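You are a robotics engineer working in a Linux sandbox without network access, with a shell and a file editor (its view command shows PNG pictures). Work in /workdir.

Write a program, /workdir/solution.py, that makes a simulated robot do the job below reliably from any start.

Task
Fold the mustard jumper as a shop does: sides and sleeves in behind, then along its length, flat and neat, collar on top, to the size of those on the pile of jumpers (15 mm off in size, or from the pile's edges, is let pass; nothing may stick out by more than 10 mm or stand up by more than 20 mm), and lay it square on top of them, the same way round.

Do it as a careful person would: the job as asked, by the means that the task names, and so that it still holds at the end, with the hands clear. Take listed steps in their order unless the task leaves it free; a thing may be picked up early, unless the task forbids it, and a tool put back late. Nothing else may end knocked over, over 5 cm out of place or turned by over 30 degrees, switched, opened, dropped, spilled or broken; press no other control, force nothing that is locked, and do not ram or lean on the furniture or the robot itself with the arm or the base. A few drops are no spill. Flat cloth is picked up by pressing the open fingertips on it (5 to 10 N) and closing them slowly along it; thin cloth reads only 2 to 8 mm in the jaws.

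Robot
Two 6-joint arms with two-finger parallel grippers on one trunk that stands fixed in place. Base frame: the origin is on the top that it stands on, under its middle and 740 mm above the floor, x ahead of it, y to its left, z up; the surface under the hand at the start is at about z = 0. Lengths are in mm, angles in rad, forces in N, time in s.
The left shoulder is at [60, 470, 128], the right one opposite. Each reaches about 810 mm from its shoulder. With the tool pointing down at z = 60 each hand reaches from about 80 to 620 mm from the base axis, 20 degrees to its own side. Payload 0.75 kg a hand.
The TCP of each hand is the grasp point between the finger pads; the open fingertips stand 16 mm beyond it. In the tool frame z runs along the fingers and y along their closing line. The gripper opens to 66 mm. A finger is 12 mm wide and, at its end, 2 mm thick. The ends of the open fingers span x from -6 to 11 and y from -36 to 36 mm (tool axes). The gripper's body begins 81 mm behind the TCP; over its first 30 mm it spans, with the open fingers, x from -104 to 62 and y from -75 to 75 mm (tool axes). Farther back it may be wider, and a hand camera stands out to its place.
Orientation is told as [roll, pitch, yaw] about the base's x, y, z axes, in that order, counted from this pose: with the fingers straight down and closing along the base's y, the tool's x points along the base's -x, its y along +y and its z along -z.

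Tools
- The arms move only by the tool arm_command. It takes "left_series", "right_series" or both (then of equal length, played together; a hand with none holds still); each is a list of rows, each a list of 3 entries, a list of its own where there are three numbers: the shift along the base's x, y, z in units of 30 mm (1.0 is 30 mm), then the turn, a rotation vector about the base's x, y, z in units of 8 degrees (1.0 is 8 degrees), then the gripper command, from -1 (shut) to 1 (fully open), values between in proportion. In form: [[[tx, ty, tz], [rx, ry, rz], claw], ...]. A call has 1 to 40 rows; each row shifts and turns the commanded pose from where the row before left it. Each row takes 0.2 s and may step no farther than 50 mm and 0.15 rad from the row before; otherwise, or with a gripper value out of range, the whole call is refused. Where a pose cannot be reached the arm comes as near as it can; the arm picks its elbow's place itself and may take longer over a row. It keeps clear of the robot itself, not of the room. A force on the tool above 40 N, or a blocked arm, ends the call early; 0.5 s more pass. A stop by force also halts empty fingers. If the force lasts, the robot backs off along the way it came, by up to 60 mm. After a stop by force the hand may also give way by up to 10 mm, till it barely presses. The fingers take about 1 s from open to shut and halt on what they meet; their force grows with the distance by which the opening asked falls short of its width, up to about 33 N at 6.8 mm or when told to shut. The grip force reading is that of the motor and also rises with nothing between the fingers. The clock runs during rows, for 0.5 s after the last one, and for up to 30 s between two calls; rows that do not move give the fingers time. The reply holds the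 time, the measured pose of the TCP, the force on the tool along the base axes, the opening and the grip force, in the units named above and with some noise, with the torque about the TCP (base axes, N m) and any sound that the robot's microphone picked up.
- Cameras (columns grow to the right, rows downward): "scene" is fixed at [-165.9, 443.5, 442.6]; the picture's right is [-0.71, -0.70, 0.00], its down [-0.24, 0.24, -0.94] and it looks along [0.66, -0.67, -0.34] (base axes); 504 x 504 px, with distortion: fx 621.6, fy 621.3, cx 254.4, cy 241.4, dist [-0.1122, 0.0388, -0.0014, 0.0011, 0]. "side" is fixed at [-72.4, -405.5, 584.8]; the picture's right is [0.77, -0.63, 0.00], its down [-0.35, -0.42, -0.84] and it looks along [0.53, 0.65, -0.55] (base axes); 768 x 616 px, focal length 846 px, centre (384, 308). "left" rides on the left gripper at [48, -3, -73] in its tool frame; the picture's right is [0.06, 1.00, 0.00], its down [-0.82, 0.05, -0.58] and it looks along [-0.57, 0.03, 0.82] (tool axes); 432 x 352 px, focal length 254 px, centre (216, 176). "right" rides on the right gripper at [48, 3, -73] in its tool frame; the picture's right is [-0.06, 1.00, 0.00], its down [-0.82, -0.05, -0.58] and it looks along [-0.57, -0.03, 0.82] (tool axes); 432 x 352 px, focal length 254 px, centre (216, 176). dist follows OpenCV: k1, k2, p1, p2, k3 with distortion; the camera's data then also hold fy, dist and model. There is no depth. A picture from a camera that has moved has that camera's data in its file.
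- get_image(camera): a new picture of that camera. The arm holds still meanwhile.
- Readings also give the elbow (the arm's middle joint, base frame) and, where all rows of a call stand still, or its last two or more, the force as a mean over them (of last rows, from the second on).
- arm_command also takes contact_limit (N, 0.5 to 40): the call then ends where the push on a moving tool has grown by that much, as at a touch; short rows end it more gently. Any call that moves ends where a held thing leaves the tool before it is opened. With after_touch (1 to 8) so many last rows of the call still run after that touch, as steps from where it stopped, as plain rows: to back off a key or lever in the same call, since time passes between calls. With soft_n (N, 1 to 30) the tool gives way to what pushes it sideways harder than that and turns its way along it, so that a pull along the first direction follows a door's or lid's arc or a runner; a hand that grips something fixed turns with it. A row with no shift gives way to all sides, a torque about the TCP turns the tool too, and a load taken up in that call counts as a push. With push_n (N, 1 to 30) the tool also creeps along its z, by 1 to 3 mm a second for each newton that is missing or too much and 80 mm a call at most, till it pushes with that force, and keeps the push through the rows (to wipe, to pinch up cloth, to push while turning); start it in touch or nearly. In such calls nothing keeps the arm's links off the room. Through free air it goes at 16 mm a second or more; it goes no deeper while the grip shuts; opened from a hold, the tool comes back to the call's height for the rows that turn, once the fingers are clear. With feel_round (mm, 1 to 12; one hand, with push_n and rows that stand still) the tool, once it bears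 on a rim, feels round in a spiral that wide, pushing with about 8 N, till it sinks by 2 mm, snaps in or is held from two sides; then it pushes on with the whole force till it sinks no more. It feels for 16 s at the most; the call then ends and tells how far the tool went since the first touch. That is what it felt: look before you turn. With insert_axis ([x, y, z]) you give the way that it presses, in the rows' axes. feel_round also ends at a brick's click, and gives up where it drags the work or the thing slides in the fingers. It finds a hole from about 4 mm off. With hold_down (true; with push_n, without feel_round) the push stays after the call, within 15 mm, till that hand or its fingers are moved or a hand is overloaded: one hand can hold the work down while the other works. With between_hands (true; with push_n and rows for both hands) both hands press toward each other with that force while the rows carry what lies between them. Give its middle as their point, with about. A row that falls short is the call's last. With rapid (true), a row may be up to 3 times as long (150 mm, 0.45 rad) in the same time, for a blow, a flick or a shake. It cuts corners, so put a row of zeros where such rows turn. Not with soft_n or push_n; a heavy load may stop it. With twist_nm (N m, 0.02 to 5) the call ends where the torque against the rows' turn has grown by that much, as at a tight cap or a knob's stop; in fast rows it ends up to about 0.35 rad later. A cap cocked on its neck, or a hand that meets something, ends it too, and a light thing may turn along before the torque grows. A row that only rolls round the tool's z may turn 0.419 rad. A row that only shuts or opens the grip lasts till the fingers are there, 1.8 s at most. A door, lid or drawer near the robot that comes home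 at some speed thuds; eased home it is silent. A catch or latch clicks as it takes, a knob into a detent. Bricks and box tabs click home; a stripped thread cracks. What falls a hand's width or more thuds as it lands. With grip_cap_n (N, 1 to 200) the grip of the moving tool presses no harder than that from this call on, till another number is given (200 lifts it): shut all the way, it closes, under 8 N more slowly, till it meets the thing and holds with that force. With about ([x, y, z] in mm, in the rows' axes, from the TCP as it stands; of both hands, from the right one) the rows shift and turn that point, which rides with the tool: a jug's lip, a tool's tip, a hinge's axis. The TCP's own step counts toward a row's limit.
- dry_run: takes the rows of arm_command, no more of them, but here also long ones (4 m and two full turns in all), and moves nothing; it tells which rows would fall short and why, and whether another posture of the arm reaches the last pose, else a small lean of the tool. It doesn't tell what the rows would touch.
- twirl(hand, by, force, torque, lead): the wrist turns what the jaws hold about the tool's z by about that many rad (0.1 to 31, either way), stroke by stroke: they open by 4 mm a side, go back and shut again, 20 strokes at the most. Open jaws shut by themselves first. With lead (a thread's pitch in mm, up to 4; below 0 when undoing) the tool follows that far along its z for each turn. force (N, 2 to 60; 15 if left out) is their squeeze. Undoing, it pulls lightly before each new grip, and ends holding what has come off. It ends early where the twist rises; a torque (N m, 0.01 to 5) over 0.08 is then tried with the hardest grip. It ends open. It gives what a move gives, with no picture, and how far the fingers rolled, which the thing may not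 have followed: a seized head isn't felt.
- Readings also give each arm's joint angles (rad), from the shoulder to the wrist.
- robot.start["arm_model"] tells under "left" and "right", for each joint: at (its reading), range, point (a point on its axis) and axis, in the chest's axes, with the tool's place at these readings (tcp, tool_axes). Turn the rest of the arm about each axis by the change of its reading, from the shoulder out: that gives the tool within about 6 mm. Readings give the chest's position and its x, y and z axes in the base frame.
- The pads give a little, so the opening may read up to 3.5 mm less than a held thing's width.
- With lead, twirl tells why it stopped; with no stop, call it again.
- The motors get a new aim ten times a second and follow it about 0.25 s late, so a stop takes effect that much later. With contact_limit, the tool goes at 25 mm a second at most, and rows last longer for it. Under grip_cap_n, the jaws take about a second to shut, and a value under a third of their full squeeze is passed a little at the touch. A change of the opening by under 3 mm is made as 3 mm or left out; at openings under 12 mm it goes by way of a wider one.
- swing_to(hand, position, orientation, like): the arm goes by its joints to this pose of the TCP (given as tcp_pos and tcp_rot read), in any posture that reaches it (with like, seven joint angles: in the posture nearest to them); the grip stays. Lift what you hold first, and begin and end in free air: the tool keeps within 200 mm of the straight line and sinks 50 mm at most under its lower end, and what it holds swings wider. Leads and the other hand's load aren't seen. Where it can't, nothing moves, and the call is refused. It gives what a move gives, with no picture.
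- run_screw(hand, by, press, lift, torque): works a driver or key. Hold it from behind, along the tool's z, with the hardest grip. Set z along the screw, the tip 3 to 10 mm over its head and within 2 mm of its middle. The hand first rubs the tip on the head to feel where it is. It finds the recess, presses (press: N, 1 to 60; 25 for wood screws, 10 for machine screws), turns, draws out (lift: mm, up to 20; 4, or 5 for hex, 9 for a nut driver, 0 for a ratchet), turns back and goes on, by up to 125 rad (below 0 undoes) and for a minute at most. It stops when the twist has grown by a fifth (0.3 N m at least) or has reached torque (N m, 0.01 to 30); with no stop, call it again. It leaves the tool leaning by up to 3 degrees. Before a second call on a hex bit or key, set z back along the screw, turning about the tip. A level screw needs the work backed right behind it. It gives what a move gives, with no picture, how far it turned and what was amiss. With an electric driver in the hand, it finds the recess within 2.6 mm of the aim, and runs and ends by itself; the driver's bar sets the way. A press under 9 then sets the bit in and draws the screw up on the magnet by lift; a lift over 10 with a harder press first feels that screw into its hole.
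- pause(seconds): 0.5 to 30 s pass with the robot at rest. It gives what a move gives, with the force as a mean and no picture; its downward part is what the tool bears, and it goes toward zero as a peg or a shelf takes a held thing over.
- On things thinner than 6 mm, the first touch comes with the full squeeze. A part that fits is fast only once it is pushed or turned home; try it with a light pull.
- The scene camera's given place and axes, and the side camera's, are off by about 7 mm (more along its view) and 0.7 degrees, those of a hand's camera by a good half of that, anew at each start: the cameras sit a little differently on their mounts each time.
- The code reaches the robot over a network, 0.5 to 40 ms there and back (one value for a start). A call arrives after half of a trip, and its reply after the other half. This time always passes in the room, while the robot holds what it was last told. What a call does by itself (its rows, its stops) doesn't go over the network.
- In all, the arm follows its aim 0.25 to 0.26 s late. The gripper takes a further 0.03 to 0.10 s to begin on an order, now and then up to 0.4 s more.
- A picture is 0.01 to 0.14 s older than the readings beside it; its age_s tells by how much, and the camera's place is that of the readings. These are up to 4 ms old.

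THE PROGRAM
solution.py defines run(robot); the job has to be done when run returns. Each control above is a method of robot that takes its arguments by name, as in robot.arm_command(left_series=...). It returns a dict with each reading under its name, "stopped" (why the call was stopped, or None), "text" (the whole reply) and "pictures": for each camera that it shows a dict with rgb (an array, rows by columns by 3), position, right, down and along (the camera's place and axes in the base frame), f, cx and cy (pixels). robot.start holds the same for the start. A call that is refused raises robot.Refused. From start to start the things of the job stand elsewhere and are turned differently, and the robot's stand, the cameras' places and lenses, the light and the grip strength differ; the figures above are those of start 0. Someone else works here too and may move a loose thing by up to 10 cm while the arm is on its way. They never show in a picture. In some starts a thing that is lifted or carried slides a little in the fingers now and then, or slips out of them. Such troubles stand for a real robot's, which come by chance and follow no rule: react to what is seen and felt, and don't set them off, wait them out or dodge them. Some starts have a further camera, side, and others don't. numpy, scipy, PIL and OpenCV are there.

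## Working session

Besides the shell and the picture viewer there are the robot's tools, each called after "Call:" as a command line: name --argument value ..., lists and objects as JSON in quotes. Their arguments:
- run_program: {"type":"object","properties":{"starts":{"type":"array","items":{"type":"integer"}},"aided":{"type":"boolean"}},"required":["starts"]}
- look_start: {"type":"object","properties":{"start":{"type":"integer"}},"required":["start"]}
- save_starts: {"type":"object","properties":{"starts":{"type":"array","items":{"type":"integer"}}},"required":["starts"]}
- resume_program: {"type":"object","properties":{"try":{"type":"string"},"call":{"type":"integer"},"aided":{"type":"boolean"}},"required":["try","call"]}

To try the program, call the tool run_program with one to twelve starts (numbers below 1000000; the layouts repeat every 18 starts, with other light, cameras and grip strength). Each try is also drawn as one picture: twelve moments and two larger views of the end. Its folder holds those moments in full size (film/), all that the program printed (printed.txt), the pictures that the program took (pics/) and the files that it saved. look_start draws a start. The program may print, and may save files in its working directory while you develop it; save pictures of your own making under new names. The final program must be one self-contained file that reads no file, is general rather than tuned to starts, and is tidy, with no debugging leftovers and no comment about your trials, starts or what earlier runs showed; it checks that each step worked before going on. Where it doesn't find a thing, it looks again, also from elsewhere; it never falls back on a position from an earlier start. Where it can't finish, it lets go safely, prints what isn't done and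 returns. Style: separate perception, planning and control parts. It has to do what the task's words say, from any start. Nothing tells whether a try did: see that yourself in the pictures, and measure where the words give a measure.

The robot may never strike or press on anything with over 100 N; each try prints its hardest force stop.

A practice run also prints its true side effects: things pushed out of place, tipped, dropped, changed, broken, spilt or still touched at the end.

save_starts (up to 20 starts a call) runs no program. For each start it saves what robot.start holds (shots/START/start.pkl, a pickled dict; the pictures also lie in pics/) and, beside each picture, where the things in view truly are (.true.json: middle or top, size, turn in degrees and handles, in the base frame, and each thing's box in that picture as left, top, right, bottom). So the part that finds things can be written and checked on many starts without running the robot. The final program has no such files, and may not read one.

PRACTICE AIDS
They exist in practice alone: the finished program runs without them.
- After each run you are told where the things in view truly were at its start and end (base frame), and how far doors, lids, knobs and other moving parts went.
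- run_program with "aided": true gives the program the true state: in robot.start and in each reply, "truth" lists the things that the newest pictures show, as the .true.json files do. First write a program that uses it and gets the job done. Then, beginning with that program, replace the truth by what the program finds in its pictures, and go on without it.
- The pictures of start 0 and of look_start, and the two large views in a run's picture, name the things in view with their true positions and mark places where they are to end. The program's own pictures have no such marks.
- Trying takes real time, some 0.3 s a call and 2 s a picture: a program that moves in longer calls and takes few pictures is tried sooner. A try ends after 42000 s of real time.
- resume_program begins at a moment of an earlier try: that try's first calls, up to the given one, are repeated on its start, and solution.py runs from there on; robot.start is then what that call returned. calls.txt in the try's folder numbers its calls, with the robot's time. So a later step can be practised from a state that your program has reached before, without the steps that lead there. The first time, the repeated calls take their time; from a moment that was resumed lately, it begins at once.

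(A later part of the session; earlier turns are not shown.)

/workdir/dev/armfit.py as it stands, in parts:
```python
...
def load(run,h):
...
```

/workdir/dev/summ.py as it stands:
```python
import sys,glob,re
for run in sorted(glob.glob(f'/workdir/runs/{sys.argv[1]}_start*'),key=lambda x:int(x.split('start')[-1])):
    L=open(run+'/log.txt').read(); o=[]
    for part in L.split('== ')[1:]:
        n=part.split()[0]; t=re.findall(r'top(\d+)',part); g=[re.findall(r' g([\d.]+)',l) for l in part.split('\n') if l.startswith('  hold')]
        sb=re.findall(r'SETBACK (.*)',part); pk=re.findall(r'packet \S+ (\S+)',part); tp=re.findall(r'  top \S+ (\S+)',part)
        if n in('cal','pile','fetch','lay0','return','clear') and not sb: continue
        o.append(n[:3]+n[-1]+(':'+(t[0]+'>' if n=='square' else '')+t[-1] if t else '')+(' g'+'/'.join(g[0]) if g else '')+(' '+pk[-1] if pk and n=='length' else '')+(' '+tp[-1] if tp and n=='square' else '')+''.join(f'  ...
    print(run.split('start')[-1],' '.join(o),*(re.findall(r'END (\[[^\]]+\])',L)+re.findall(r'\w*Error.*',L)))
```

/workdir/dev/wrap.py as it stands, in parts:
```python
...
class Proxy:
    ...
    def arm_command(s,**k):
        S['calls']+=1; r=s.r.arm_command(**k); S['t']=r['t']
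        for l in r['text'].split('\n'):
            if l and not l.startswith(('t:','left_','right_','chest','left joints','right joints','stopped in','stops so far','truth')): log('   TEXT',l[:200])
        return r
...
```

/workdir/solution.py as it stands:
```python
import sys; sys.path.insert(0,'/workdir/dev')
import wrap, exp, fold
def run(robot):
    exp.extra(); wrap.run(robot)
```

Call:
run_program --starts '[122,108,127,129,134,137,141,142,140,128,138,131]' --aided true

```text
start 122: the program ran to its end; ended at 459 s after 395 calls; force stops 0; side effects: fj pile was pushed out of place; picture: runs/028_start122/film.png
truly, at the start (base frame, mm): mustard jumper middle [342.0, -170.0, 2.0], its own corners (two of the hem, then the upper outer ends) [[507.0, 158.0, 6.0], [375.0, -536.0, 6.0], [172.0, -305.0, 1.0], [234.0, 18.0, 1.0]], the middle of its top edge [162.0, -136.0, 2.0], 100% lying open; folded blue jumper middle [394.0, 413.0, 64.0], turned 95.0 degrees; folded red jumper middle [390.0, 405.0, 38.0], turned 96.0 degrees; folded green jumper middle [397.0, 403.0, 13.0], turned 93.0 degrees
truly, at the end (base frame, mm): mustard jumper middle [427.0, 401.0, 96.0], its own corners (two of the hem, then the upper outer ends) [[488.0, 426.0, 105.0], [474.0, 339.0, 108.0], [387.0, 455.0, 78.0], [350.0, 376.0, 79.0]], the middle of its top edge [306.0, 423.0, 69.0], 24% lying open; folded blue jumper middle [404.0, 408.0, 64.0], turned 84.0 degrees; folded red jumper middle [397.0, 406.0, 25.0], turned 85.0 degrees; folded green jumper middle [396.0, 339.0, 13.0], turned 80.0 degrees

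start 108: the program ran to its end; ended at 416 s after 349 calls; force stops 0; side effects: none; picture: runs/028_start108/film.png
truly, at the start (base frame, mm): mustard jumper middle [367.0, 0.0, 2.0], its own corners (two of the hem, then the upper outer ends) [[468.0, 353.0, 6.0], [468.0, -353.0, 6.0], [225.0, -164.0, 1.0], [225.0, 164.0, 1.0]], the middle of its top edge [184.0, 0.0, 2.0], 100% lying open
truly, at the end (base frame, mm): mustard jumper middle [427.0, 560.0, 92.0], its own corners (two of the hem, then the upper outer ends) [[479.0, 587.0, 90.0], [463.0, 513.0, 87.0], [368.0, 619.0, 89.0], [366.0, 521.0, 82.0]], the middle of its top edge [318.0, 564.0, 78.0], 24% lying open; folded blue jumper middle [396.0, 561.0, 64.0], turned 90.0 degrees; folded red jumper middle [393.0, 559.0, 38.0], turned 91.0 degrees; folded green jumper middle [396.0, 558.0, 13.0], turned 88.0 degrees

start 127: the program ran to its end; ended at 406 s after 341 calls; force stops 0; side effects: none; picture: runs/028_start127/film.png
truly, at the start (base frame, mm): mustard jumper middle [367.0, 0.0, 2.0], its own corners (two of the hem, then the upper outer ends) [[468.0, 353.0, 6.0], [468.0, -353.0, 6.0], [225.0, -164.0, 1.0], [225.0, 164.0, 1.0]], the middle of its top edge [184.0, 0.0, 2.0], 100% lying open; folded blue jumper middle [392.0, 544.0, 64.0], turned 108.0 degrees; folded red jumper middle [389.0, 531.0, 38.0], turned 109.0 degrees
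truly, at the end (base frame, mm): mustard jumper middle [423.0, 553.0, 91.0], its own corners (two of the hem, then the upper outer ends) [[465.0, 611.0, 97.0], [483.0, 531.0, 88.0], [363.0, 553.0, 84.0], [386.0, 511.0, 89.0]], the middle of its top edge [313.0, 515.0, 78.0], 23% lying open; folded blue jumper middle [394.0, 545.0, 64.0], turned 107.0 degrees; folded red jumper middle [391.0, 532.0, 38.0], turned 108.0 degrees; folded green jumper middle [397.0, 530.0, 13.0], turned 104.0 degrees

start 129: the program ran to its end; ended at 407 s after 352 calls; force stops 0; side effects: none; picture: runs/028_start129/film.png
truly, at the start (base frame, mm): mustard jumper middle [367.0, 0.0, 2.0], its own corners (two of the hem, then the upper outer ends) [[468.0, 353.0, 6.0], [468.0, -353.0, 6.0], [225.0, -164.0, 1.0], [225.0, 164.0, 1.0]], the middle of its top edge [184.0, 0.0, 2.0], 100% lying open; folded blue jumper middle [468.0, 532.0, 64.0], turned 91.0 degrees; folded red jumper middle [464.0, 530.0, 38.0], turned 92.0 degrees; folded green jumper middle [469.0, 526.0, 13.0], turned 89.0 degrees
truly, at the end (base frame, mm): mustard jumper middle [491.0, 533.0, 92.0], its own corners (two of the hem, then the upper outer ends) [[547.0, 558.0, 94.0], [537.0, 482.0, 95.0], [406.0, 600.0, 80.0], [421.0, 511.0, 86.0]], the middle of its top edge [382.0, 531.0, 65.0], 24% lying open; folded blue jumper middle [479.0, 528.0, 64.0], turned 90.0 degrees; folded red jumper middle [475.0, 527.0, 38.0], turned 91.0 degrees; folded green jumper middle [478.0, 527.0, 13.0], turned 88.0 degrees

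start 134: the program ran to its end; ended at 430 s after 356 calls; force stops 0; side effects: none; picture: runs/028_start134/film.png
truly, at the start (base frame, mm): mustard jumper middle [305.0, -62.0, 2.0], its own corners (two of the hem, then the upper outer ends) [[368.0, 300.0, 6.0], [443.0, -403.0, 6.0], [182.0, -241.0, 1.0], [147.0, 86.0, 1.0]], the middle of its top edge [123.0, -82.0, 2.0], 100% lying open; folded blue jumper middle [333.0, 529.0, 64.0], turned 81.0 degrees; folded red jumper middle [325.0, 530.0, 38.0], turned 82.0 degrees; folded green jumper middle [331.0, 524.0, 13.0], turned 79.0 degrees
truly, at the end (base frame, mm): mustard jumper middle [356.0, 524.0, 93.0], its own corners (two of the hem, then the upper outer ends) [[417.0, 557.0, 103.0], [403.0, 484.0, 98.0], [276.0, 539.0, 83.0], [287.0, 502.0, 89.0]], the middle of its top edge [242.0, 535.0, 68.0], 22% lying open; folded blue jumper middle [340.0, 526.0, 64.0], turned 85.0 degrees; folded red jumper middle [332.0, 526.0, 38.0], turned 86.0 degrees; folded green jumper middle [338.0, 523.0, 13.0], turned 83.0 degrees

start 137: the program ran to its end; ended at 420 s after 364 calls; force stops 0; side effects: none; picture: runs/028_start137/film.png
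truly, at the start (base frame, mm): mustard jumper middle [402.0, -8.0, 2.0], its own corners (two of the hem, then the upper outer ends) [[506.0, 344.0, 6.0], [500.0, -362.0, 6.0], [259.0, -171.0, 1.0], [262.0, 157.0, 1.0]], the middle of its top edge [219.0, -6.0, 2.0], 100% lying open
truly, at the end (base frame, mm): mustard jumper middle [457.0, 591.0, 91.0], its own corners (two of the hem, then the upper outer ends) [[494.0, 643.0, 88.0], [515.0, 572.0, 87.0], [367.0, 599.0, 83.0], [421.0, 552.0, 91.0]], the middle of its top edge [351.0, 550.0, 78.0], 23% lying open; folded blue jumper middle [434.0, 585.0, 64.0], turned 104.0 degrees; folded red jumper middle [432.0, 572.0, 38.0], turned 105.0 degrees; folded green jumper middle [437.0, 574.0, 13.0], turned 101.0 degrees

start 141: the program ran to its end; ended at 388 s after 325 calls; force stops 0; side effects: none; picture: runs/028_start141/film.png
truly, at the start (base frame, mm): mustard jumper middle [320.0, -56.0, 2.0], its own corners (two of the hem, then the upper outer ends) [[413.0, 299.0, 6.0], [429.0, -407.0, 6.0], [182.0, -223.0, 1.0], [175.0, 105.0, 1.0]], the middle of its top edge [137.0, -60.0, 2.0], 100% lying open
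truly, at the end (base frame, mm): mustard jumper middle [389.0, 541.0, 91.0], its own corners (two of the hem, then the upper outer ends) [[462.0, 560.0, 86.0], [424.0, 479.0, 92.0], [334.0, 585.0, 84.0], [301.0, 540.0, 88.0]], the middle of its top edge [286.0, 584.0, 72.0], 23% lying open; folded blue jumper middle [374.0, 549.0, 64.0], turned 63.0 degrees; folded red jumper middle [375.0, 552.0, 38.0], turned 63.0 degrees; folded green jumper middle [377.0, 548.0, 13.0], turned 60.0 degrees

start 142: the program ran to its end; ended at 424 s after 359 calls; force stops 0; side effects: none; picture: runs/028_start142/film.png
truly, at the start (base frame, mm): mustard jumper middle [441.0, 10.0, 2.0], its own corners (two of the hem, then the upper outer ends) [[536.0, 365.0, 6.0], [548.0, -341.0, 6.0], [302.0, -157.0, 1.0], [297.0, 172.0, 1.0]], the middle of its top edge [258.0, 7.0, 2.0], 100% lying open
truly, at the end (base frame, mm): mustard jumper middle [475.0, 591.0, 93.0], its own corners (two of the hem, then the upper outer ends) [[531.0, 601.0, 85.0], [500.0, 544.0, 92.0], [422.0, 626.0, 82.0], [387.0, 581.0, 87.0]], the middle of its top edge [376.0, 642.0, 78.0], 22% lying open; folded blue jumper middle [449.0, 605.0, 64.0], turned 68.0 degrees; folded red jumper middle [447.0, 608.0, 38.0], turned 69.0 degrees; folded green jumper middle [453.0, 604.0, 13.0], turned 65.0 degrees

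start 140: the program ran to its end; ended at 397 s after 352 calls; force stops 0; side effects: none; picture: runs/028_start140/film.png
truly, at the start (base frame, mm): mustard jumper middle [342.0, -170.0, 2.0], its own corners (two of the hem, then the upper outer ends) [[507.0, 158.0, 6.0], [375.0, -536.0, 6.0], [172.0, -305.0, 1.0], [234.0, 18.0, 1.0]], the middle of its top edge [162.0, -136.0, 2.0], 100% lying open; folded blue jumper middle [394.0, 413.0, 64.0], turned 95.0 degrees; folded red jumper middle [390.0, 405.0, 38.0], turned 96.0 degrees; folded green jumper middle [397.0, 403.0, 13.0], turned 93.0 degrees
truly, at the end (base frame, mm): mustard jumper middle [415.0, 412.0, 91.0], its own corners (two of the hem, then the upper outer ends) [[474.0, 459.0, 89.0], [464.0, 361.0, 84.0], [346.0, 431.0, 92.0], [334.0, 384.0, 82.0]], the middle of its top edge [300.0, 416.0, 76.0], 24% lying open; folded blue jumper middle [393.0, 412.0, 64.0], turned 94.0 degrees; folded red jumper middle [391.0, 405.0, 38.0], turned 95.0 degrees; folded green jumper middle [397.0, 406.0, 13.0], turned 92.0 degrees

start 128: the program ran to its end; ended at 405 s after 333 calls; force stops 0; side effects: none; picture: runs/028_start128/film.png
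truly, at the start (base frame, mm): mustard jumper middle [277.0, -64.0, 2.0], its own corners (two of the hem, then the upper outer ends) [[372.0, 291.0, 6.0], [384.0, -415.0, 6.0], [138.0, -231.0, 1.0], [133.0, 98.0, 1.0]], the middle of its top edge [94.0, -67.0, 2.0], 100% lying open
truly, at the end (base frame, mm): mustard jumper middle [301.0, 578.0, 93.0], its own corners (two of the hem, then the upper outer ends) [[317.0, 649.0, 91.0], [370.0, 564.0, 84.0], [239.0, 541.0, 88.0], [273.0, 525.0, 87.0]], the middle of its top edge [211.0, 516.0, 74.0], 22% lying open; folded blue jumper middle [289.0, 569.0, 64.0], turned 123.0 degrees; folded red jumper middle [283.0, 560.0, 38.0], turned 124.0 degrees; folded green jumper middle [291.0, 560.0, 13.0], turned 120.0 degrees

start 138: the program ran to its end; ended at 403 s after 361 calls; force stops 0; side effects: none; picture: runs/028_start138/film.png
truly, at the start (base frame, mm): mustard jumper middle [267.0, 50.0, 2.0], its own corners (two of the hem, then the upper outer ends) [[368.0, 403.0, 6.0], [368.0, -303.0, 6.0], [125.0, -114.0, 1.0], [125.0, 214.0, 1.0]], the middle of its top edge [84.0, 50.0, 2.0], 100% lying open
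truly, at the end (base frame, mm): mustard jumper middle [329.0, 613.0, 92.0], its own corners (two of the hem, then the upper outer ends) [[364.0, 682.0, 84.0], [386.0, 580.0, 83.0], [274.0, 616.0, 87.0], [276.0, 540.0, 84.0]], the middle of its top edge [220.0, 594.0, 84.0], 23% lying open; folded red jumper middle [300.0, 594.0, 38.0], turned 111.0 degrees; folded green jumper middle [306.0, 593.0, 13.0], turned 107.0 degrees

start 131: the program ran to its end; ended at 434 s after 391 calls; force stops 0; side effects: none; picture: runs/028_start131/film.png
truly, at the start (base frame, mm): mustard jumper middle [417.0, -144.0, 2.0], its own corners (two of the hem, then the upper outer ends) [[506.0, 213.0, 6.0], [530.0, -493.0, 6.0], [281.0, -313.0, 1.0], [270.0, 15.0, 1.0]], the middle of its top edge [234.0, -150.0, 2.0], 100% lying open; folded blue jumper middle [425.0, 427.0, 64.0], turned 100.0 degrees; folded red jumper middle [422.0, 413.0, 38.0], turned 101.0 degrees; folded green jumper middle [429.0, 411.0, 13.0], turned 98.0 degrees
truly, at the end (base frame, mm): mustard jumper middle [451.0, 433.0, 92.0], its own corners (two of the hem, then the upper outer ends) [[509.0, 466.0, 89.0], [505.0, 399.0, 82.0], [369.0, 498.0, 83.0], [383.0, 395.0, 82.0]], the middle of its top edge [341.0, 420.0, 74.0], 24% lying open; folded blue jumper middle [435.0, 429.0, 64.0], turned 94.0 degrees; folded red jumper middle [432.0, 422.0, 38.0], turned 95.0 degrees; folded green jumper middle [438.0, 424.0, 13.0], turned 91.0 degrees
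```

```bash
cd /workdir/dev; cp fold_027.txt ../solution.py; python3 summ.py 028; python3 score.py 028; cp /tmp/s.png /tmp/s1.png; python3 score2.py 028; sed -n '/== side1/,/== side2/p;/== fetch/,$p' ../runs/028_start122/log.txt | cut -c1-200
```

```text
108 sleL:19 g2.5 sleR:30 g2.9 sid1:30 g2.9 sid2:34 g1.8 lenh:54 g3.4 180x174 turn:51 layy:51 g11.4 sque:117>117 171x185
122 sleL:19 g2.3 sleR:23 g2.5 sid1:33 g2.3 [a hand fell short of its a] sid2:33 g4.8 lenh:42 g2.0 169x174 turn:36 layy:36 g6.2 sque:125>125 185x178
127 sleL:19 g2.3 sleR:24 g2.7 sid1:30 g4.3 sid2:33 g4.3 lenh:58 g2.3 171x168 turn:51 layy:51 g10.1 sque:115>115 180x173
128 sleL:21 g2.4 sleR:20 g2.4 sid1:31 g4.4 sid2:31 g2.4 lenh:51 g2.4 177x164 turn:47 layy:47 g10.0 sque:113>113 171x165
129 sleL:19 g2.4 sleR:30 g2.6 sid1:31 g2.4 sid2:36 g2.4 lenh:55 g3.6 175x171 turn:46 layy:46 g6.2 sque:116>116 169x178
131 sleL:21 g2.3 [a hand fell short of its a] sleR:28 g2.3 sid1:31 g3.2 sid2:31 g2.1 lenh:49 g3.6 179x172 turn:45 layy:45 g7.5 sque:115>115 174x188
134 sleL:21 g2.2 sleR:25 g2.2 sid1:32 g3.0 sid2:30 g2.6 lenh:42 g1.9 170x165 turn:36 layy:36 g8.5 sque:117>117 176x164
137 sleL:25 g2.4 sleR:30 g2.4 sid1:32 g3.8 sid2:32 g2.4 lenh:57 g2.4 176x165 turn:43 layy:43 g7.3 sque:117>117 175x173
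138 sleL:24 g2.5 sleR:25 g2.8 sid1:27 g2.8 sid2:28 g2.5 lenh:50 g3.6 176x180 turn:46 layy:46 g11.8 sque:115>115 171x181
140 sleL:20 g2.9 sleR:21 g2.9 sid1:27 g2.6 sid2:26 g2.2 lenh:51 g2.6 176x171 turn:48 layy:48 g10.6 sque:115>115 177x176
141 sleL:20 g2.5 sleR:27 g2.4 sid1:29 g2.3 sid2:30 g2.6 lenh:49 g3.9 172x171 turn:46 layy:46 g8.0 sque:112>112 177x174
142 sleL:23 g2.6 sleR:31 g2.6 sid1:32 g2.2 sid2:31 g6.7 lenh:55 g2.9 177x168 turn:51 layy:51 g9.0 sque:117>117 175x170
108 near/far/right/left median [79, 93, 92, 95] max [88, 97, 94, 99] size 172x187 top40 neck[-77, 3] z78
122 near/far/right/left median [92, 95, 93, 86] max [100, 96, 94, 89] size 188x180 top48 neck[-99, 5] z68
127 near/far/right/left median [83, 98, 87, 88] max [93, 100, 88, 89] size 182x175 top38 neck[-86, -5] z78
128 near/far/right/left median [91, 83, 86, 80] max [101, 86, 87, 87] size 175x167 top36 neck[-93, -3] z74
129 near/far/right/left median [91, 79, 83, 97] max [97, 85, 88, 99] size 170x180 top39 neck[-97, 1] z64
131 near/far/right/left median [90, 87, 92, 99] max [98, 90, 94, 103] size 178x191 top38 neck[-94, -2] z74
134 near/far/right/left median [92, 85, 84, 80] max [98, 89, 86, 82] size 178x164 top40 neck[-99, 1] z68
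137 near/far/right/left median [86, 92, 88, 87] max [96, 94, 91, 93] size 178x176 top40 neck[-88, -15] z78
138 near/far/right/left median [82, 94, 92, 90] max [92, 99, 94, 91] size 176x182 top38 neck[-81, 17] z84
140 near/far/right/left median [89, 90, 88, 88] max [97, 94, 97, 92] size 180x176 top38 neck[-92, 10] z76
141 near/far/right/left median [90, 90, 88, 88] max [99, 91, 99, 91] size 181x176 top35 neck[-93, -9] z72
142 near/far/right/left median [81, 97, 89, 82] max [91, 99, 95, 84] size 178x172 top40 neck[-81, 6] z78
108 near/far/right/left median [80, 96, 92, 98] max [89, 100, 94, 102] size 176x190 (189x196) turn -1.8
122 near/far/right/left median [95, 93, 91, 88] max [103, 94, 92, 90] size 187x179 (197x182) turn -0.6
127 near/far/right/left median [85, 98, 88, 88] max [94, 100, 89, 89] size 183x176 (194x178) turn 0.8
128 near/far/right/left median [93, 85, 87, 83] max [103, 88, 88, 89] size 178x170 (191x178) turn 2.9
129 near/far/right/left median [91, 80, 84, 97] max [97, 85, 87, 100] size 171x181 (183x187) turn -2.1
131 near/far/right/left median [90, 89, 94, 100] max [97, 93, 96, 103] size 179x194 (189x199) turn -1.2
134 near/far/right/left median [92, 86, 84, 81] max [99, 89, 86, 85] size 177x165 (188x171) turn 1.2
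137 near/far/right/left median [87, 94, 90, 88] max [97, 96, 92, 94] size 181x178 (193x186) turn 2.4
138 near/far/right/left median [83, 92, 92, 91] max [92, 98, 94, 92] size 175x183 (190x186) turn 0.0
140 near/far/right/left median [91, 89, 86, 91] max [99, 93, 95, 94] size 180x177 (192x189) turn -1.9
141 near/far/right/left median [90, 87, 86, 87] max [97, 88, 98, 88] size 178x173 (185x186) turn 4.8
142 near/far/right/left median [81, 96, 88, 83] max [90, 98, 93, 84] size 177x171 (188x177) turn 2.9
mean [88.  90.5 88.5 89.5 96.4 93.4 92.1 92.6] sd [4.7 5.1 3.3 5.9 4.3 4.8 3.5 5.9]
== side1 call 88 t 107 real 519
  press |r [462, -79, 4] e[4, 3, 7] F5 g65.7 |l [273, -48, 5] e[1, -1, -4] F18 g65.3
   slid |r [426, 65, 4] e[6, -3, 7] F8 g65.5 |l [235, 63, 4] e[6, -5, -4] F17 g65.7
  align (138,-21,-0.9) miss 2.1  T:M neck[143, -31, 2] c[309, -32, 5] top23 b(394,413,5) r(390,405,6) g(397,403,3)
  press |r [201, 135, 3] e[-1, 1, 4] F6 g25.7 |l [479, 89, 0] e[4, -3, -4] F14 g25.2
  hold |r [204, 136, 3] e[1, 2, 4] F4 g2.3
  hold |l [477, 85, 0] e[2, -7, -4] F15 g1.7
  hold |r [202, -2, 21] e[1, 0, -10] F-1 g2.3 |l [476, 13, 6] e[2, -3, -17] F5 g1.6
  SETBACK a hand fell short of its aim
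  align (138,-8,-5.6) miss 6.1  T:M neck[146, -21, 2] c[309, -49, 8] top29 b(394,413,5)
  press |r [180, 68, 1] e[1, 3, 18] F16 g26.3 |l [479, 5, 10] e[2, 0, 23] F1 g25.7
  hold |r [184, 67, 1] e[4, 2, 18] F14 g2.2
  hold |l [478, 6, 7] e[2, 1, 20] F0 g1.7
  hold |r [177, 10, 25] e[2, -5, -7] F-1 g2.0 |l [476, -43, 41] e[4, 1, 17] F1 g1.7
  level |r [175, 20, 31] e[0, 5, 13] F1 g2.0 |l [471, -44, 18] e[0, 0, 24] F-0 g1.7
  align (140,-5,-6.6) miss 1.7  T:M neck[142, -13, 2] c[305, -49, 8] top33 b(394,413,5) r(390,405,6)
  frame (140,-5,-6.6) 
  across [-170, 73] [-173, 73] [-165, 72] [-154, 73] [-146, 63] [-137, 45] along [-9, 366] [3, 363] [-4, 335]
== side2 call 148 t 183 real 1154
== fetch call 277 t 323 real 2764
  top (392,415,4.0) 170x165 h66  T:M neck[378, -167, 2] c[274, -154, 13] top36 b(394,413,5) r(390,405,6) g(397,403,3)
  press |l [393, 415, 69] e[1, 0, 31] F4 g65.7
   slid |l [348, 166, 69] e[4, 7, 31] F7 g65.3
  top (348,167,-21.7) 170x165 h66  T:M neck[378, -167, 2] c[274, -154, 13] top36 b(349,166,-21) r(347,169,-20) g(351,162,-23)
== lay call 305 t 354 real 2797
  top (348,168,-21.7) 170x165 h66  T:M neck[378, -167, 2] c[274, -154, 13] top36 b(349,166,-21) r(347,169,-20) g(351,162,-23)
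  far 85.1 of 85.0
  far 82.7 of 85.0
  packet (292,-151,-8.0) 169x179 h0  T:M neck[378, -167, 2] c[274, -154, 13] top36 b(349,166,-21) r(347,169,-20) g(351,162,-23)
  across [-85, 88] [-92, 91] [-91, 93] along [-84, 84] [-85, 88] [-87, 83] [-86, 92] [-83, 86]
  press |l [229, -88, 16] e[0, -3, 34] F6 g45.5 |r [215, -190, 13] e[2, 4, 20] F9 g46.3
  hold |l [231, -88, 15] e[3, -3, 33] F7 g6.2
  hold |r [215, -190, 13] e[2, 4, 20] F11 g8.5
  hold |l [420, 197, 136] e[-1, -2, 26] F-1 g5.6 |r [382, 98, 123] e[0, 1, 12] F2 g7.5
  level |l [420, 196, 111] e[-1, -3, 30] F2 g5.6 |r [381, 97, 104] e[-2, 0, 12] F1 g7.5
== square call 338 t 399 real 3709
  press |l [410, 202, 107] e[0, 0, 30] F2 g65.7 |r [371, 101, 89] e[1, 1, 5] F8 g65.9
  press |l [360, 220, 105] e[1, -2, 30] F2 g65.7 |r [320, 122, 88] e[1, 2, 4] F8 g66.0
  top (347,165,-22.3) 185x178 h93  T:M neck[258, 207, 68] c[369, 154, 95] top125 b(349,166,-21) r(347,169,-20) g(351,162,-23)
== return call 371 t 430 real 4080
  top (347,166,-22.2) 185x178 h93  T:M neck[258, 207, 68] c[369, 154, 95] top125 b(349,166,-21) r(347,169,-20) g(351,162,-23)
  press |l [296, 43, 12] e[-1, 0, 28] F1 g65.7
   slid |l [321, 107, 25] e[-6, -1, 10] F0 g65.7
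   slid |l [346, 149, 27] e[-1, -1, 17] F6 g65.7
   slid |l [361, 186, 27] e[-3, -6, 21] F7 g65.7
   slid |l [374, 229, 27] e[-5, -6, 24] F7 g65.7
   slid |l [385, 269, 27] e[-4, -11, 28] F12 g65.7
   slid |l [393, 311, 27] e[-3, -14, 33] F16 g65.8
  shoved [313.0, 82.0, 6.0, -112.0, -32.0, 0.0] [396.0, 325.0, 6.0, -87.0, -32.0, 0.0]
  top (402,407,-7.0) 186x179 h93  T:M neck[306, 423, 69] c[427, 401, 96] top125 b(404,408,-6) r(397,406,-5) g(396,339,-10)
== clear call 393 t 458 real 4163
END [] t 459 real 4164  T:M neck[306, 423, 69] c[427, 401, 96] top125 b(404,408,-6) r(397,406,-5) g(396,339,-10)
```

View /tmp/s.png

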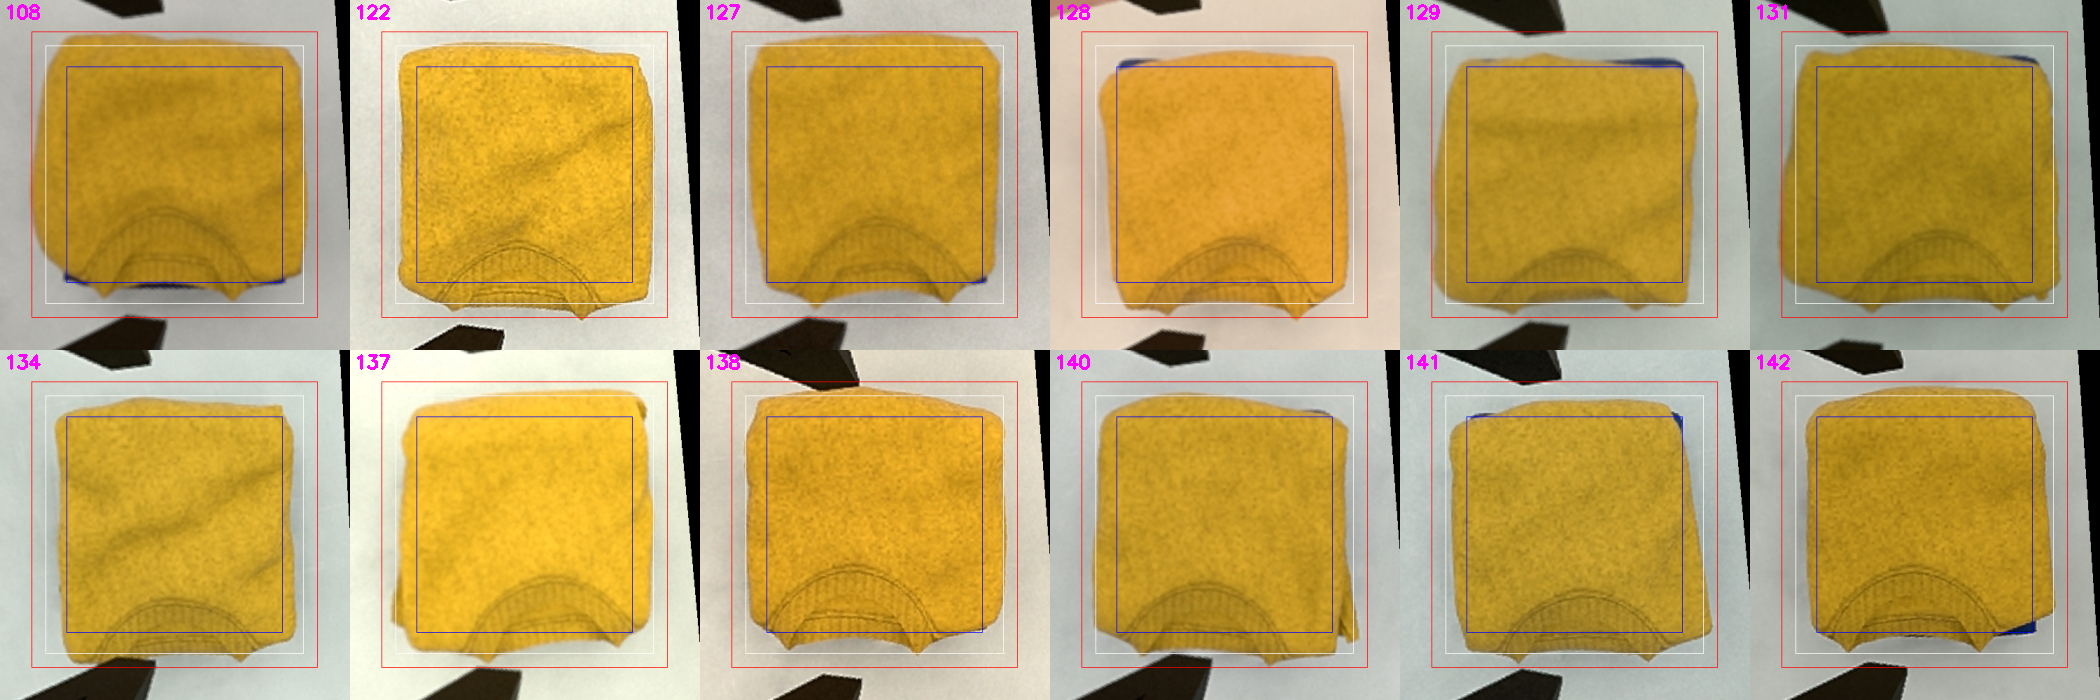

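```bash
cd /workdir/dev; sed -n '1,/== side1/p' ../runs/028_start122/log.txt | cut -c1-170; echo; grep -h "TEXT" ../runs/028_start*/log.txt ../runs/026_start*/log.txt | cut -c1-160 | sort | uniq -c | sort -rn | head -20; echo; sed -n '/== sleeveL/,/== side1/p' ../runs/028_start131/log.txt | cut -c1-150
```

```text
== cal call 0 t 0 real 0
  align (122,-180,-11.0) miss 10.1  T:M neck[162, -136, 2] c[342, -170, 2] top10 b(394,413,5) r(390,405,6) g(397,403,3)
  cal (162,-132,-10.7) [ 0.5 -0.8  1.6 -2.  -0.9  2.   0.  -0.1  0.3] [-6.1 -1.8  9. ] [ 0.9  0.  -0.1 -0.9 -0.9  2.5  0.  -0.   0.2] [ 0.4 -1.2  3.2]  T:M neck[162, -136
== pile call 21 t 20 real 43
  top (392,415,3.2) 172x168 h60  T:M neck[162, -136, 2] c[342, -170, 2] top10 b(394,413,5) r(390,405,6) g(397,403,3)
  top (392,415,3.6) 170x165 h65  T:M neck[162, -136, 2] c[342, -170, 2] top10 b(394,413,5) r(390,405,6) g(397,403,3)
  press |l [391, 415, 69] e[0, 0, 16] F8 g65.9
  top (392,415,4.0) 170x165 h66  T:M neck[162, -136, 2] c[342, -170, 2] top10 b(394,413,5) r(390,405,6) g(397,403,3)
== sleeveL call 43 t 46 real 68
  align (162,-132,-11.0) miss 1.4  T:M neck[162, -136, 2] c[342, -170, 2] top10 b(394,413,5) r(390,405,6) g(397,403,3)
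  press |l [484, 173, 0] e[0, 0, 15] F10 g30.2
  hold |l [481, 169, 0] e[-3, -4, 15] F15 g2.3
  hold |l [330, -200, 23] e[-1, 5, 1] F-1 g2.2
  level |l [331, -207, 14] e[0, -2, 6] F1 g2.2
   TEXT left hand out of reach, approached as far as the arm can: row 2 (row 2: joint 2 at its end (1 is at the shoulder); short by 5.0 mm and 0.0 rad)
  align (165,-129,-11.4) miss 1.9  T:M neck[167, -132, 2] c[329, -210, 4] top19 b(394,413,5) r(390,405,6) g(397,403,3)
== sleeveR call 67 t 79 real 271
  press |r [355, -534, 1] e[2, 0, 9] F13 g30.3
  hold |r [356, -533, 1] e[3, 1, 9] F16 g2.5
  hold |r [354, -129, 23] e[-2, -5, 2] F1 g2.3
  level |r [356, -123, 14] e[-1, 1, 1] F0 g2.3
  align (165,-133,-10.5) miss 2.3  T:M neck[169, -147, 2] c[333, -173, 5] top23 b(394,413,5) r(390,405,6) g(397,403,3)
== side1 call 88 t 107 real 519

      1    TEXT left hand out of reach, approached as far as the arm can: row 32 (row 32: joint 2 at its end (1 is at the shoulder); short by 6.0 mm and 0.035 rad)
      1    TEXT left hand out of reach, approached as far as the arm can: row 30 (row 30: joint 2 at its end (1 is at the shoulder); short by 5.0 mm and 0.017 rad)
      1    TEXT left hand out of reach, approached as far as the arm can: row 20 (row 20: joint 5 at its end (1 is at the shoulder); short by 13.0 mm and 0.087 rad)
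      1    TEXT left hand out of reach, approached as far as the arm can: row 2 (row 2: the arm is stretched; short by 9.0 mm and 0.052 rad)
      1    TEXT left hand out of reach, approached as far as the arm can: row 2 (row 2: joint 2 at its end (1 is at the shoulder); short by 5.0 mm and 0.0 rad)
      1    TEXT left hand out of reach, approached as far as the arm can: row 18 (row 18: joint 5 at its end (1 is at the shoulder); short by 18.0 mm and 0.105 rad)
      1    TEXT left hand out of reach, approached as far as the arm can: row 1 (row 1: joint 2 at its end (1 is at the shoulder); short by 6.0 mm and 0.035 rad)
      1    TEXT left hand out of reach, approached as far as the arm can: row 1 (row 1: joint 2 at its end (1 is at the shoulder); short by 5.0 mm and 0.017 rad)
      1    TEXT left hand out of reach, approached as far as the arm can: row 1 (row 1: joint 2 at its end (1 is at the shoulder); short by 11.0 mm and 0.017 rad)

== sleeveL call 43 t 45 real 64
  align (228,-150,2.4) miss 1.0  T:M neck[234, -150, 2] c[417, -144, 2] top10 b(424,427,10) r(422,413,11) g(429,411,8)
  press |l [477, 217, 1] e[4, -3, 14] F8 g30.0
  hold |l [476, 214, 1] e[3, -6, 14] F10 g2.3
   TEXT left hand out of reach, approached as far as the arm can: row 30 (row 30: joint 2 at its end (1 is at the shoulder); short by 5.0 mm and 0.017
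  hold |l [412, -181, 22] e[1, 1, 1] F0 g2.2
  level |l [411, -181, 12] e[0, 2, -9] F0 g2.2
   TEXT left hand out of reach, approached as far as the arm can: row 2 (row 2: the arm is stretched; short by 9.0 mm and 0.052 rad)
  SETBACK a hand fell short of its aim
   TEXT left hand out of reach, approached as far as the arm can: row 20 (row 20: joint 5 at its end (1 is at the shoulder); short by 13.0 mm and 0.08
  SETBACK a hand fell short of its aim
  align (229,-149,2.1) miss 3.9  T:M neck[240, -142, 2] c[414, -184, 4] top21 b(424,427,10) r(422,413,11) g(429,411,8)
== sleeveR call 71 t 86 real 298
  press |r [500, -499, 0] e[1, 1, 10] F12 g30.3
  hold |r [501, -497, 0] e[2, 3, 9] F14 g2.3
  hold |r [406, -103, 22] e[0, -3, 0] F1 g2.1
  level |r [405, -102, 12] e[-1, -2, -1] F0 g2.1
  align (231,-129,0.4) miss 2.3  T:M neck[245, -144, 2] c[411, -139, 5] top28 b(424,427,10) r(422,413,11) g(429,411,8)
== side1 call 90 t 111 real 508
```

```bash
cd /workdir/dev; python3 - <<'E'
import pickle,glob,numpy as np,fold as F,wrap
np.set_printoptions(linewidth=250,suppress=True)
for run in sorted(glob.glob('/workdir/runs/028_start*'))+sorted(glob.glob('/workdir/runs/026_start*')):
    for h in F.HANDS:
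        o=[]
        for n in wrap.NAMES[1:]:
            try: J,_=pickle.load(open(f'{run}/ck_{n}.pk','rb'))
            except Exception as e: continue
            H=J.hands; d=H.arms[h].read_tcp-H.command[h][0]
            o.append(','.join(f'{x:.0f}' for x in d))
        print(run[-3:],h[0],' | '.join(o))
E
```

```text
108 l 1,-1,-2 | -4,-0,-7 | 4,-2,-0 | 1,-0,5 | 4,-5,-8 | -2,-1,4 | -2,-0,4 | -0,-5,-13 | 4,-4,-5 | -1,-1,2 | 5,-5,-4 | 3,0,-6
108 r -1,0,-3 | -1,0,-3 | -1,1,4 | -2,1,4 | -1,1,3 | 3,5,-11 | -2,-1,4 | -1,-1,4 | 0,1,1 | -2,0,-32 | 0,3,-2 | 1,2,1
122 l 2,0,-2 | -5,1,-3 | 5,-13,-35 | 3,-4,-22 | 5,-11,8 | 4,-4,25 | 3,-6,26 | 7,-9,8 | 9,-8,14 | 4,-5,7 | 9,-9,14 | 8,-9,17
122 r 1,1,-2 | 1,1,-2 | -0,-0,1 | -1,0,4 | -1,4,12 | 1,9,-5 | -2,5,8 | -2,2,12 | -0,3,8 | -1,3,-26 | 2,5,6 | 2,5,11
127 l -1,-1,-4 | -3,0,-8 | -1,-1,3 | 0,1,3 | -1,-1,3 | 5,-6,-10 | -1,-1,3 | -2,-1,3 | 4,-3,-7 | 1,-2,-17 | 4,-5,-6 | 5,-3,-6
127 r 1,1,-2 | 1,2,-1 | 0,-0,5 | 5,4,-3 | 5,6,-11 | -1,1,3 | 0,0,4 | 1,-1,3 | 4,1,2 | 1,-1,-31 | 5,2,-0 | 4,0,2
128 l -3,-1,0 | -4,-1,-0 | 4,-6,7 | 1,1,4 | 6,-4,-12 | -1,1,3 | 0,1,4 | -1,1,1 | 4,-1,-6 | 0,1,-5 | 4,-2,-4 | 3,-0,-2
128 r -2,-1,-1 | -2,-1,-1 | -1,-2,4 | -2,1,-0 | -3,2,1 | 5,5,-10 | 1,-0,3 | -1,-3,4 | 1,-1,4 | 1,0,-27 | -0,7,-0 | 4,1,2
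129 l 0,-1,-6 | -1,-1,-14 | 4,-5,-3 | 1,-1,4 | 5,-8,-9 | -1,-2,4 | -3,-0,5 | 1,-6,-12 | 5,-4,-7 | -0,-1,-15 | 5,-3,-6 | 2,-1,-1
129 r -2,0,-7 | -2,0,-6 | 1,-0,3 | -2,1,2 | -1,1,2 | 5,5,-14 | -2,1,4 | -1,0,5 | 1,1,3 | -1,2,-33 | 2,5,-1 | 2,6,1
131 l 1,-0,-8 | -3,0,-6 | -1,3,3 | -6,9,11 | -2,3,-3 | -8,8,11 | -8,7,14 | -5,4,-6 | -2,6,1 | -6,9,-2 | -2,5,1 | -1,7,1
131 r 1,1,-10 | 0,1,-10 | 1,-0,-1 | -0,3,-1 | -2,3,-2 | 4,6,-15 | -2,1,-1 | -1,1,-0 | 2,5,-2 | 1,3,-31 | 5,8,-6 | 4,7,-2
134 l -0,-0,-1 | -3,-1,-1 | 2,-6,3 | -0,0,4 | 3,-4,-9 | -2,0,5 | -1,1,4 | -0,-5,-12 | 2,-3,-3 | -1,1,-5 | 3,-3,-2 | 1,3,-0
134 r -0,1,-3 | -0,1,-3 | -1,-1,3 | -1,1,3 | -2,1,2 | 4,5,-13 | 1,-0,4 | -0,-1,2 | 3,2,-1 | -2,1,-31 | 3,4,-4 | 4,1,-0
137 l 0,-1,-8 | -3,-1,-11 | 3,-3,-5 | -0,2,3 | 4,-3,-11 | -1,-0,1 | 1,1,3 | -0,-4,-16 | 4,-2,-8 | 1,1,-21 | 5,-3,-9 | 6,0,-13
137 r 1,1,-9 | 0,2,-9 | 1,1,4 | 0,-0,6 | -1,2,5 | 5,6,-10 | -0,-2,4 | 0,-0,6 | 2,2,2 | 1,-1,-31 | 1,4,0 | 3,0,4
138 l 0,-0,-0 | -3,-2,-5 | -1,-0,1 | -0,1,2 | -1,-1,1 | 4,-5,-14 | -1,1,-0 | 0,-5,-17 | 3,-2,-8 | -1,2,-13 | 4,-2,-7 | 3,-0,-5
138 r -0,0,0 | -1,-0,0 | 3,2,1 | 3,5,5 | 4,6,-7 | -0,1,5 | -0,-0,5 | -0,-1,7 | 3,1,5 | -1,0,-27 | 2,5,2 | 4,2,6
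140 l -1,1,-3 | -4,1,-4 | 3,-8,-5 | -1,1,6 | 4,-5,-8 | -0,0,8 | -4,1,8 | 1,-3,-11 | 4,-2,-3 | -1,-0,-11 | 5,-3,-3 | 2,-2,-1
140 r -2,-1,-4 | -3,-2,-4 | -2,-0,1 | -2,0,-1 | -3,2,-0 | 3,4,-17 | -1,-0,-1 | -2,-1,-0 | 1,1,-1 | -2,2,-31 | 0,6,-4 | 3,3,-1
141 l 1,-0,-2 | -3,1,-5 | 4,-3,-1 | 2,1,4 | 4,-3,-9 | -2,-0,4 | -1,-2,4 | -0,-4,-13 | 1,-1,-4 | -2,1,-11 | 2,-2,-3 | -4,1,7
141 r 1,1,4 | 2,-0,4 | -0,0,3 | -0,2,3 | -1,2,3 | 5,6,-12 | 1,1,4 | 0,0,4 | 4,3,3 | -1,1,-32 | 2,3,-2 | 3,2,1
142 l -1,-0,-11 | -4,0,-14 | -2,1,3 | -2,-0,1 | 4,-5,-12 | -1,-0,3 | -2,0,4 | -0,-5,-17 | 1,-1,-6 | -3,1,-7 | 3,-3,-7 | -2,-0,3
142 r -0,2,-6 | -0,2,-6 | -1,-0,8 | 6,4,-6 | 0,0,7 | 4,4,-8 | -3,-0,8 | 1,-3,7 | 5,-0,6 | 3,1,-30 | 4,5,0 | 4,-0,5
100 l -0,0,-7 | -4,2,-4 | 3,-4,-6 | 0,1,3 | 4,-5,-13 | -3,-1,3 | -2,-1,2 | -1,-5,-16 | 1,-3,-7 | -2,-0,-6 | 4,-6,-7 | 2,1,-5
100 r -0,0,-5 | -0,-0,-5 | -1,0,1 | 0,1,3 | -0,0,3 | 5,4,-11 | -1,-0,2 | -0,-3,4 | 1,-2,3 | -0,-1,-26 | 3,2,1 | 4,1,3
101 l -0,-2,-9 | -3,-1,-12 | 5,-4,-6 | 1,-1,2 | 5,-6,-11 | -1,-1,2 | -1,-2,3 | 0,-5,-15 | 5,-4,-8 | 1,-0,-19 | 6,-5,-8 | 5,-2,-11
101 r -1,-0,-7 | -1,-0,-7 | -2,1,5 | -1,1,4 | -1,0,4 | 4,5,-10 | 1,-0,7 | 1,-3,5 | 3,-1,4 | 2,0,-27 | 4,3,-0 | 4,1,3
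103 l -1,-1,-3 | -3,0,-4 | 3,-5,2 | -0,2,3 | 4,-4,-11 | -2,0,3 | -1,0,3 | -1,-3,-13 | 3,-1,-7 | -0,1,-20 | 4,-1,-6 | 5,1,-5
103 r 0,1,-4 | -0,1,-3 | 0,-2,2 | -0,-0,1 | -1,1,2 | 4,5,-14 | -3,0,2 | -1,-1,1 | 3,1,0 | -0,1,-33 | 2,4,-3 | 4,2,0
105 l -2,-1,-1 | -5,-0,-5 | 2,-5,2 | 1,1,4 | 3,-6,-10 | -2,-2,3 | -0,-3,3 | 2,-6,-16 | 4,-3,-5 | 2,-1,-4 | 4,-5,-4 | 3,-3,5
105 r -0,0,4 | -1,0,4 | -1,1,3 | 0,-0,3 | -1,1,4 | 5,6,-6 | -1,1,3 | -2,-1,4 | 5,2,2 | 1,-1,-29 | 2,2,0 | 3,2,1
106 l 0,-2,-8 | -2,-1,-12 | -0,-0,5 | -0,-3,2 | 5,-7,-11 | -1,-2,4 | -2,0,4 | -3,-2,4 | 3,-4,-4 | 0,0,-1 | 4,-5,-7 | -1,-2,4
106 r 1,1,-8 | 1,1,-8 | 0,0,5 | 5,2,-6 | -2,1,5 | 3,8,-9 | -1,1,6 | -2,1,5 | 1,3,2 | 0,1,-28 | 1,5,4 | 3,2,5
107 l -0,-1,-7 | -1,-2,-13 | 1,1,2 | 2,-1,2 | 4,-7,-15 | -3,-1,0 | -0,-2,1 | 1,-5,-15 | 4,-2,-11 | -1,-0,-19 | 5,-4,-10 | 6,-2,-6
107 r 2,-1,-4 | 2,-1,-4 | -1,-1,6 | -3,0,5 | 0,2,5 | 5,5,-10 | -4,1,3 | 1,-1,6 | 0,2,0 | -2,-0,-29 | 2,6,0 | -1,1,3
t91 l 0,-0,-4 | -3,0,-6 | 3,-4,-3 | 1,1,4 | 4,-5,-9 | -1,-1,3 | 0,-0,5 | -1,0,2 | 5,-3,-6 | 1,-1,-17 | 5,-5,-6 | 5,-1,-5
t91 r -1,2,-4 | -1,2,-4 | 0,2,3 | -0,2,3 | -1,1,2 | 4,6,-12 | -1,1,2 | -1,-0,4 | 4,3,3 | -1,1,-28 | 3,4,-1 | 3,2,2
t93 l 1,-1,-5 | -3,-1,-14 | 4,-3,-2 | 1,2,5 | 6,-5,-11 | 0,-1,3 | -0,-1,4 | 1,-4,-14 | 4,-2,-9 | 1,-0,-20 | 6,-4,-9 | 4,-2,-4
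t93 r 1,1,-5 | 0,1,-5 | -0,2,5 | -0,2,4 | -1,2,5 | 5,7,-11 | 0,2,5 | -0,1,6 | 2,3,3 | -1,3,-26 | 1,7,-2 | 3,5,3
t95 l -1,-0,-8 | -3,1,-6 | 1,3,7 | -6,11,16 | -2,3,1 | -6,9,15 | -4,11,16 | -5,4,-3 | -1,6,4 | -6,11,-7 | 0,5,4 | 1,10,8
t95 r -1,1,-6 | -1,1,-6 | 1,-0,0 | 0,2,0 | -2,2,0 | 4,7,-15 | -1,1,2 | -0,0,1 | 3,2,-1 | -1,4,-34 | 2,10,-6 | 1,5,0
t96 l -1,0,-3 | -2,0,-4 | 4,-3,-3 | -1,0,4 | 5,-4,-11 | -0,-1,5 | 2,-1,4 | 0,-7,-13 | 4,-3,-5 | -1,1,-1 | 6,-4,-6 | 5,-3,-4
t96 r 2,1,-7 | 2,1,-6 | -0,-0,4 | -1,2,2 | -3,0,2 | 3,3,-7 | -1,-1,6 | 1,-1,4 | 1,-1,1 | -2,-3,-28 | -2,2,1 | 3,-1,3
t97 l 2,-1,-8 | -4,-1,-12 | 4,-6,-5 | 3,2,2 | 4,-3,-12 | -1,3,2 | 0,-1,1 | -1,0,-0 | 4,0,-9 | 1,2,-19 | 4,-2,-8 | 5,-1,-6
t97 r 1,1,-7 | 1,1,-7 | 0,-1,2 | 2,0,5 | -1,2,4 | 4,5,-11 | 1,-2,1 | 1,-1,4 | 2,1,1 | -0,2,-28 | 4,3,-3 | 3,1,1
t98 l 1,-1,1 | -3,-1,-1 | 4,-7,5 | 1,0,5 | 5,-5,-7 | -1,-0,4 | -1,1,6 | -2,0,3 | 4,-1,-3 | -2,2,-6 | 3,-3,-2 | 1,2,-0
t98 r -1,0,-0 | -1,-0,-0 | -1,-1,4 | -1,2,5 | -1,1,5 | 5,5,-11 | -1,-0,5 | -1,1,7 | 2,3,3 | -1,2,-32 | 2,7,2 | 2,3,5
```

```bash
cd /workdir; cat > solution.py <<'E'
import sys; sys.path.insert(0,'/workdir/dev')
import numpy as np, fold as F
from scipy.spatial.transform import Rotation
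np.set_printoptions(suppress=True,precision=1,linewidth=200)
def run(robot):
    print(robot.start['arm_model']['left']['range'])
    def show(tag,r):
        ex=[l for l in r['text'].split('\n') if l and not l.startswith(('t:','left_','right_','chest','left joints','right joints','stops so far'))]
        print(tag,round(r['t'],2),r['left_tcp_pos'],r['left_tcp_rot'],'R',r['right_tcp_pos'],r['stopped'],ex); return r
    def go(tag,*steps,both=False):
        k=dict(left_series=[[[x/30 for x in s],[0,0,0],1] for s in steps])
        if both: k['right_series']=[[[0,0,5/30],[0,0,0],1] for s in steps]
        return show(tag,robot.arm_command(**k))
    r=show('start',robot.start); print([k for k in r])
    go('dn',(0,0,-20)); r=go('up',(0,0,20)); print([k for k in r])
    go('out',*[(25,-25,0)]*3)
    go('back',*[(-25,25,0)]*3)
    go('dn',(0,0,-20)); go('up',(0,0,20))
    go('far',*[(25,-25,0)]*12,both=True)
    go('hold',(0,0,0))
    go('back3',*[(-25,25,0)]*3)
    go('dn',(0,0,-20)); go('up',(0,0,20))
    s=robot.start
    for i in range(2):
        show('swing',robot.swing_to(hand='left',position=[335,112,210],orientation=[0,0,0],like=s['left_joint angles']))
        go('hold',(0,0,0)); go('dn',(0,0,-20)); go('up',(0,0,20))
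    go('far and back',*[(25,-25,0)]*12,*[(-25,25,0)]*12,both=True)
    go('hold',(0,0,0))
    show('swing',robot.swing_to(hand='left',position=[335,112,210],orientation=[0,0,0],like=s['left_joint angles']))
    d=robot.dry_run(left_series=[[[25/30,-25/30,0],[0,0,0],1]]*12); print({k:v for k,v in d.items() if k!='pictures'})
    d=robot.dry_run(left_series=[[[0,0,0],[0,0,0],1]]); print({k:v for k,v in d.items() if k!='pictures'})
E
```

```text
(no output)
```

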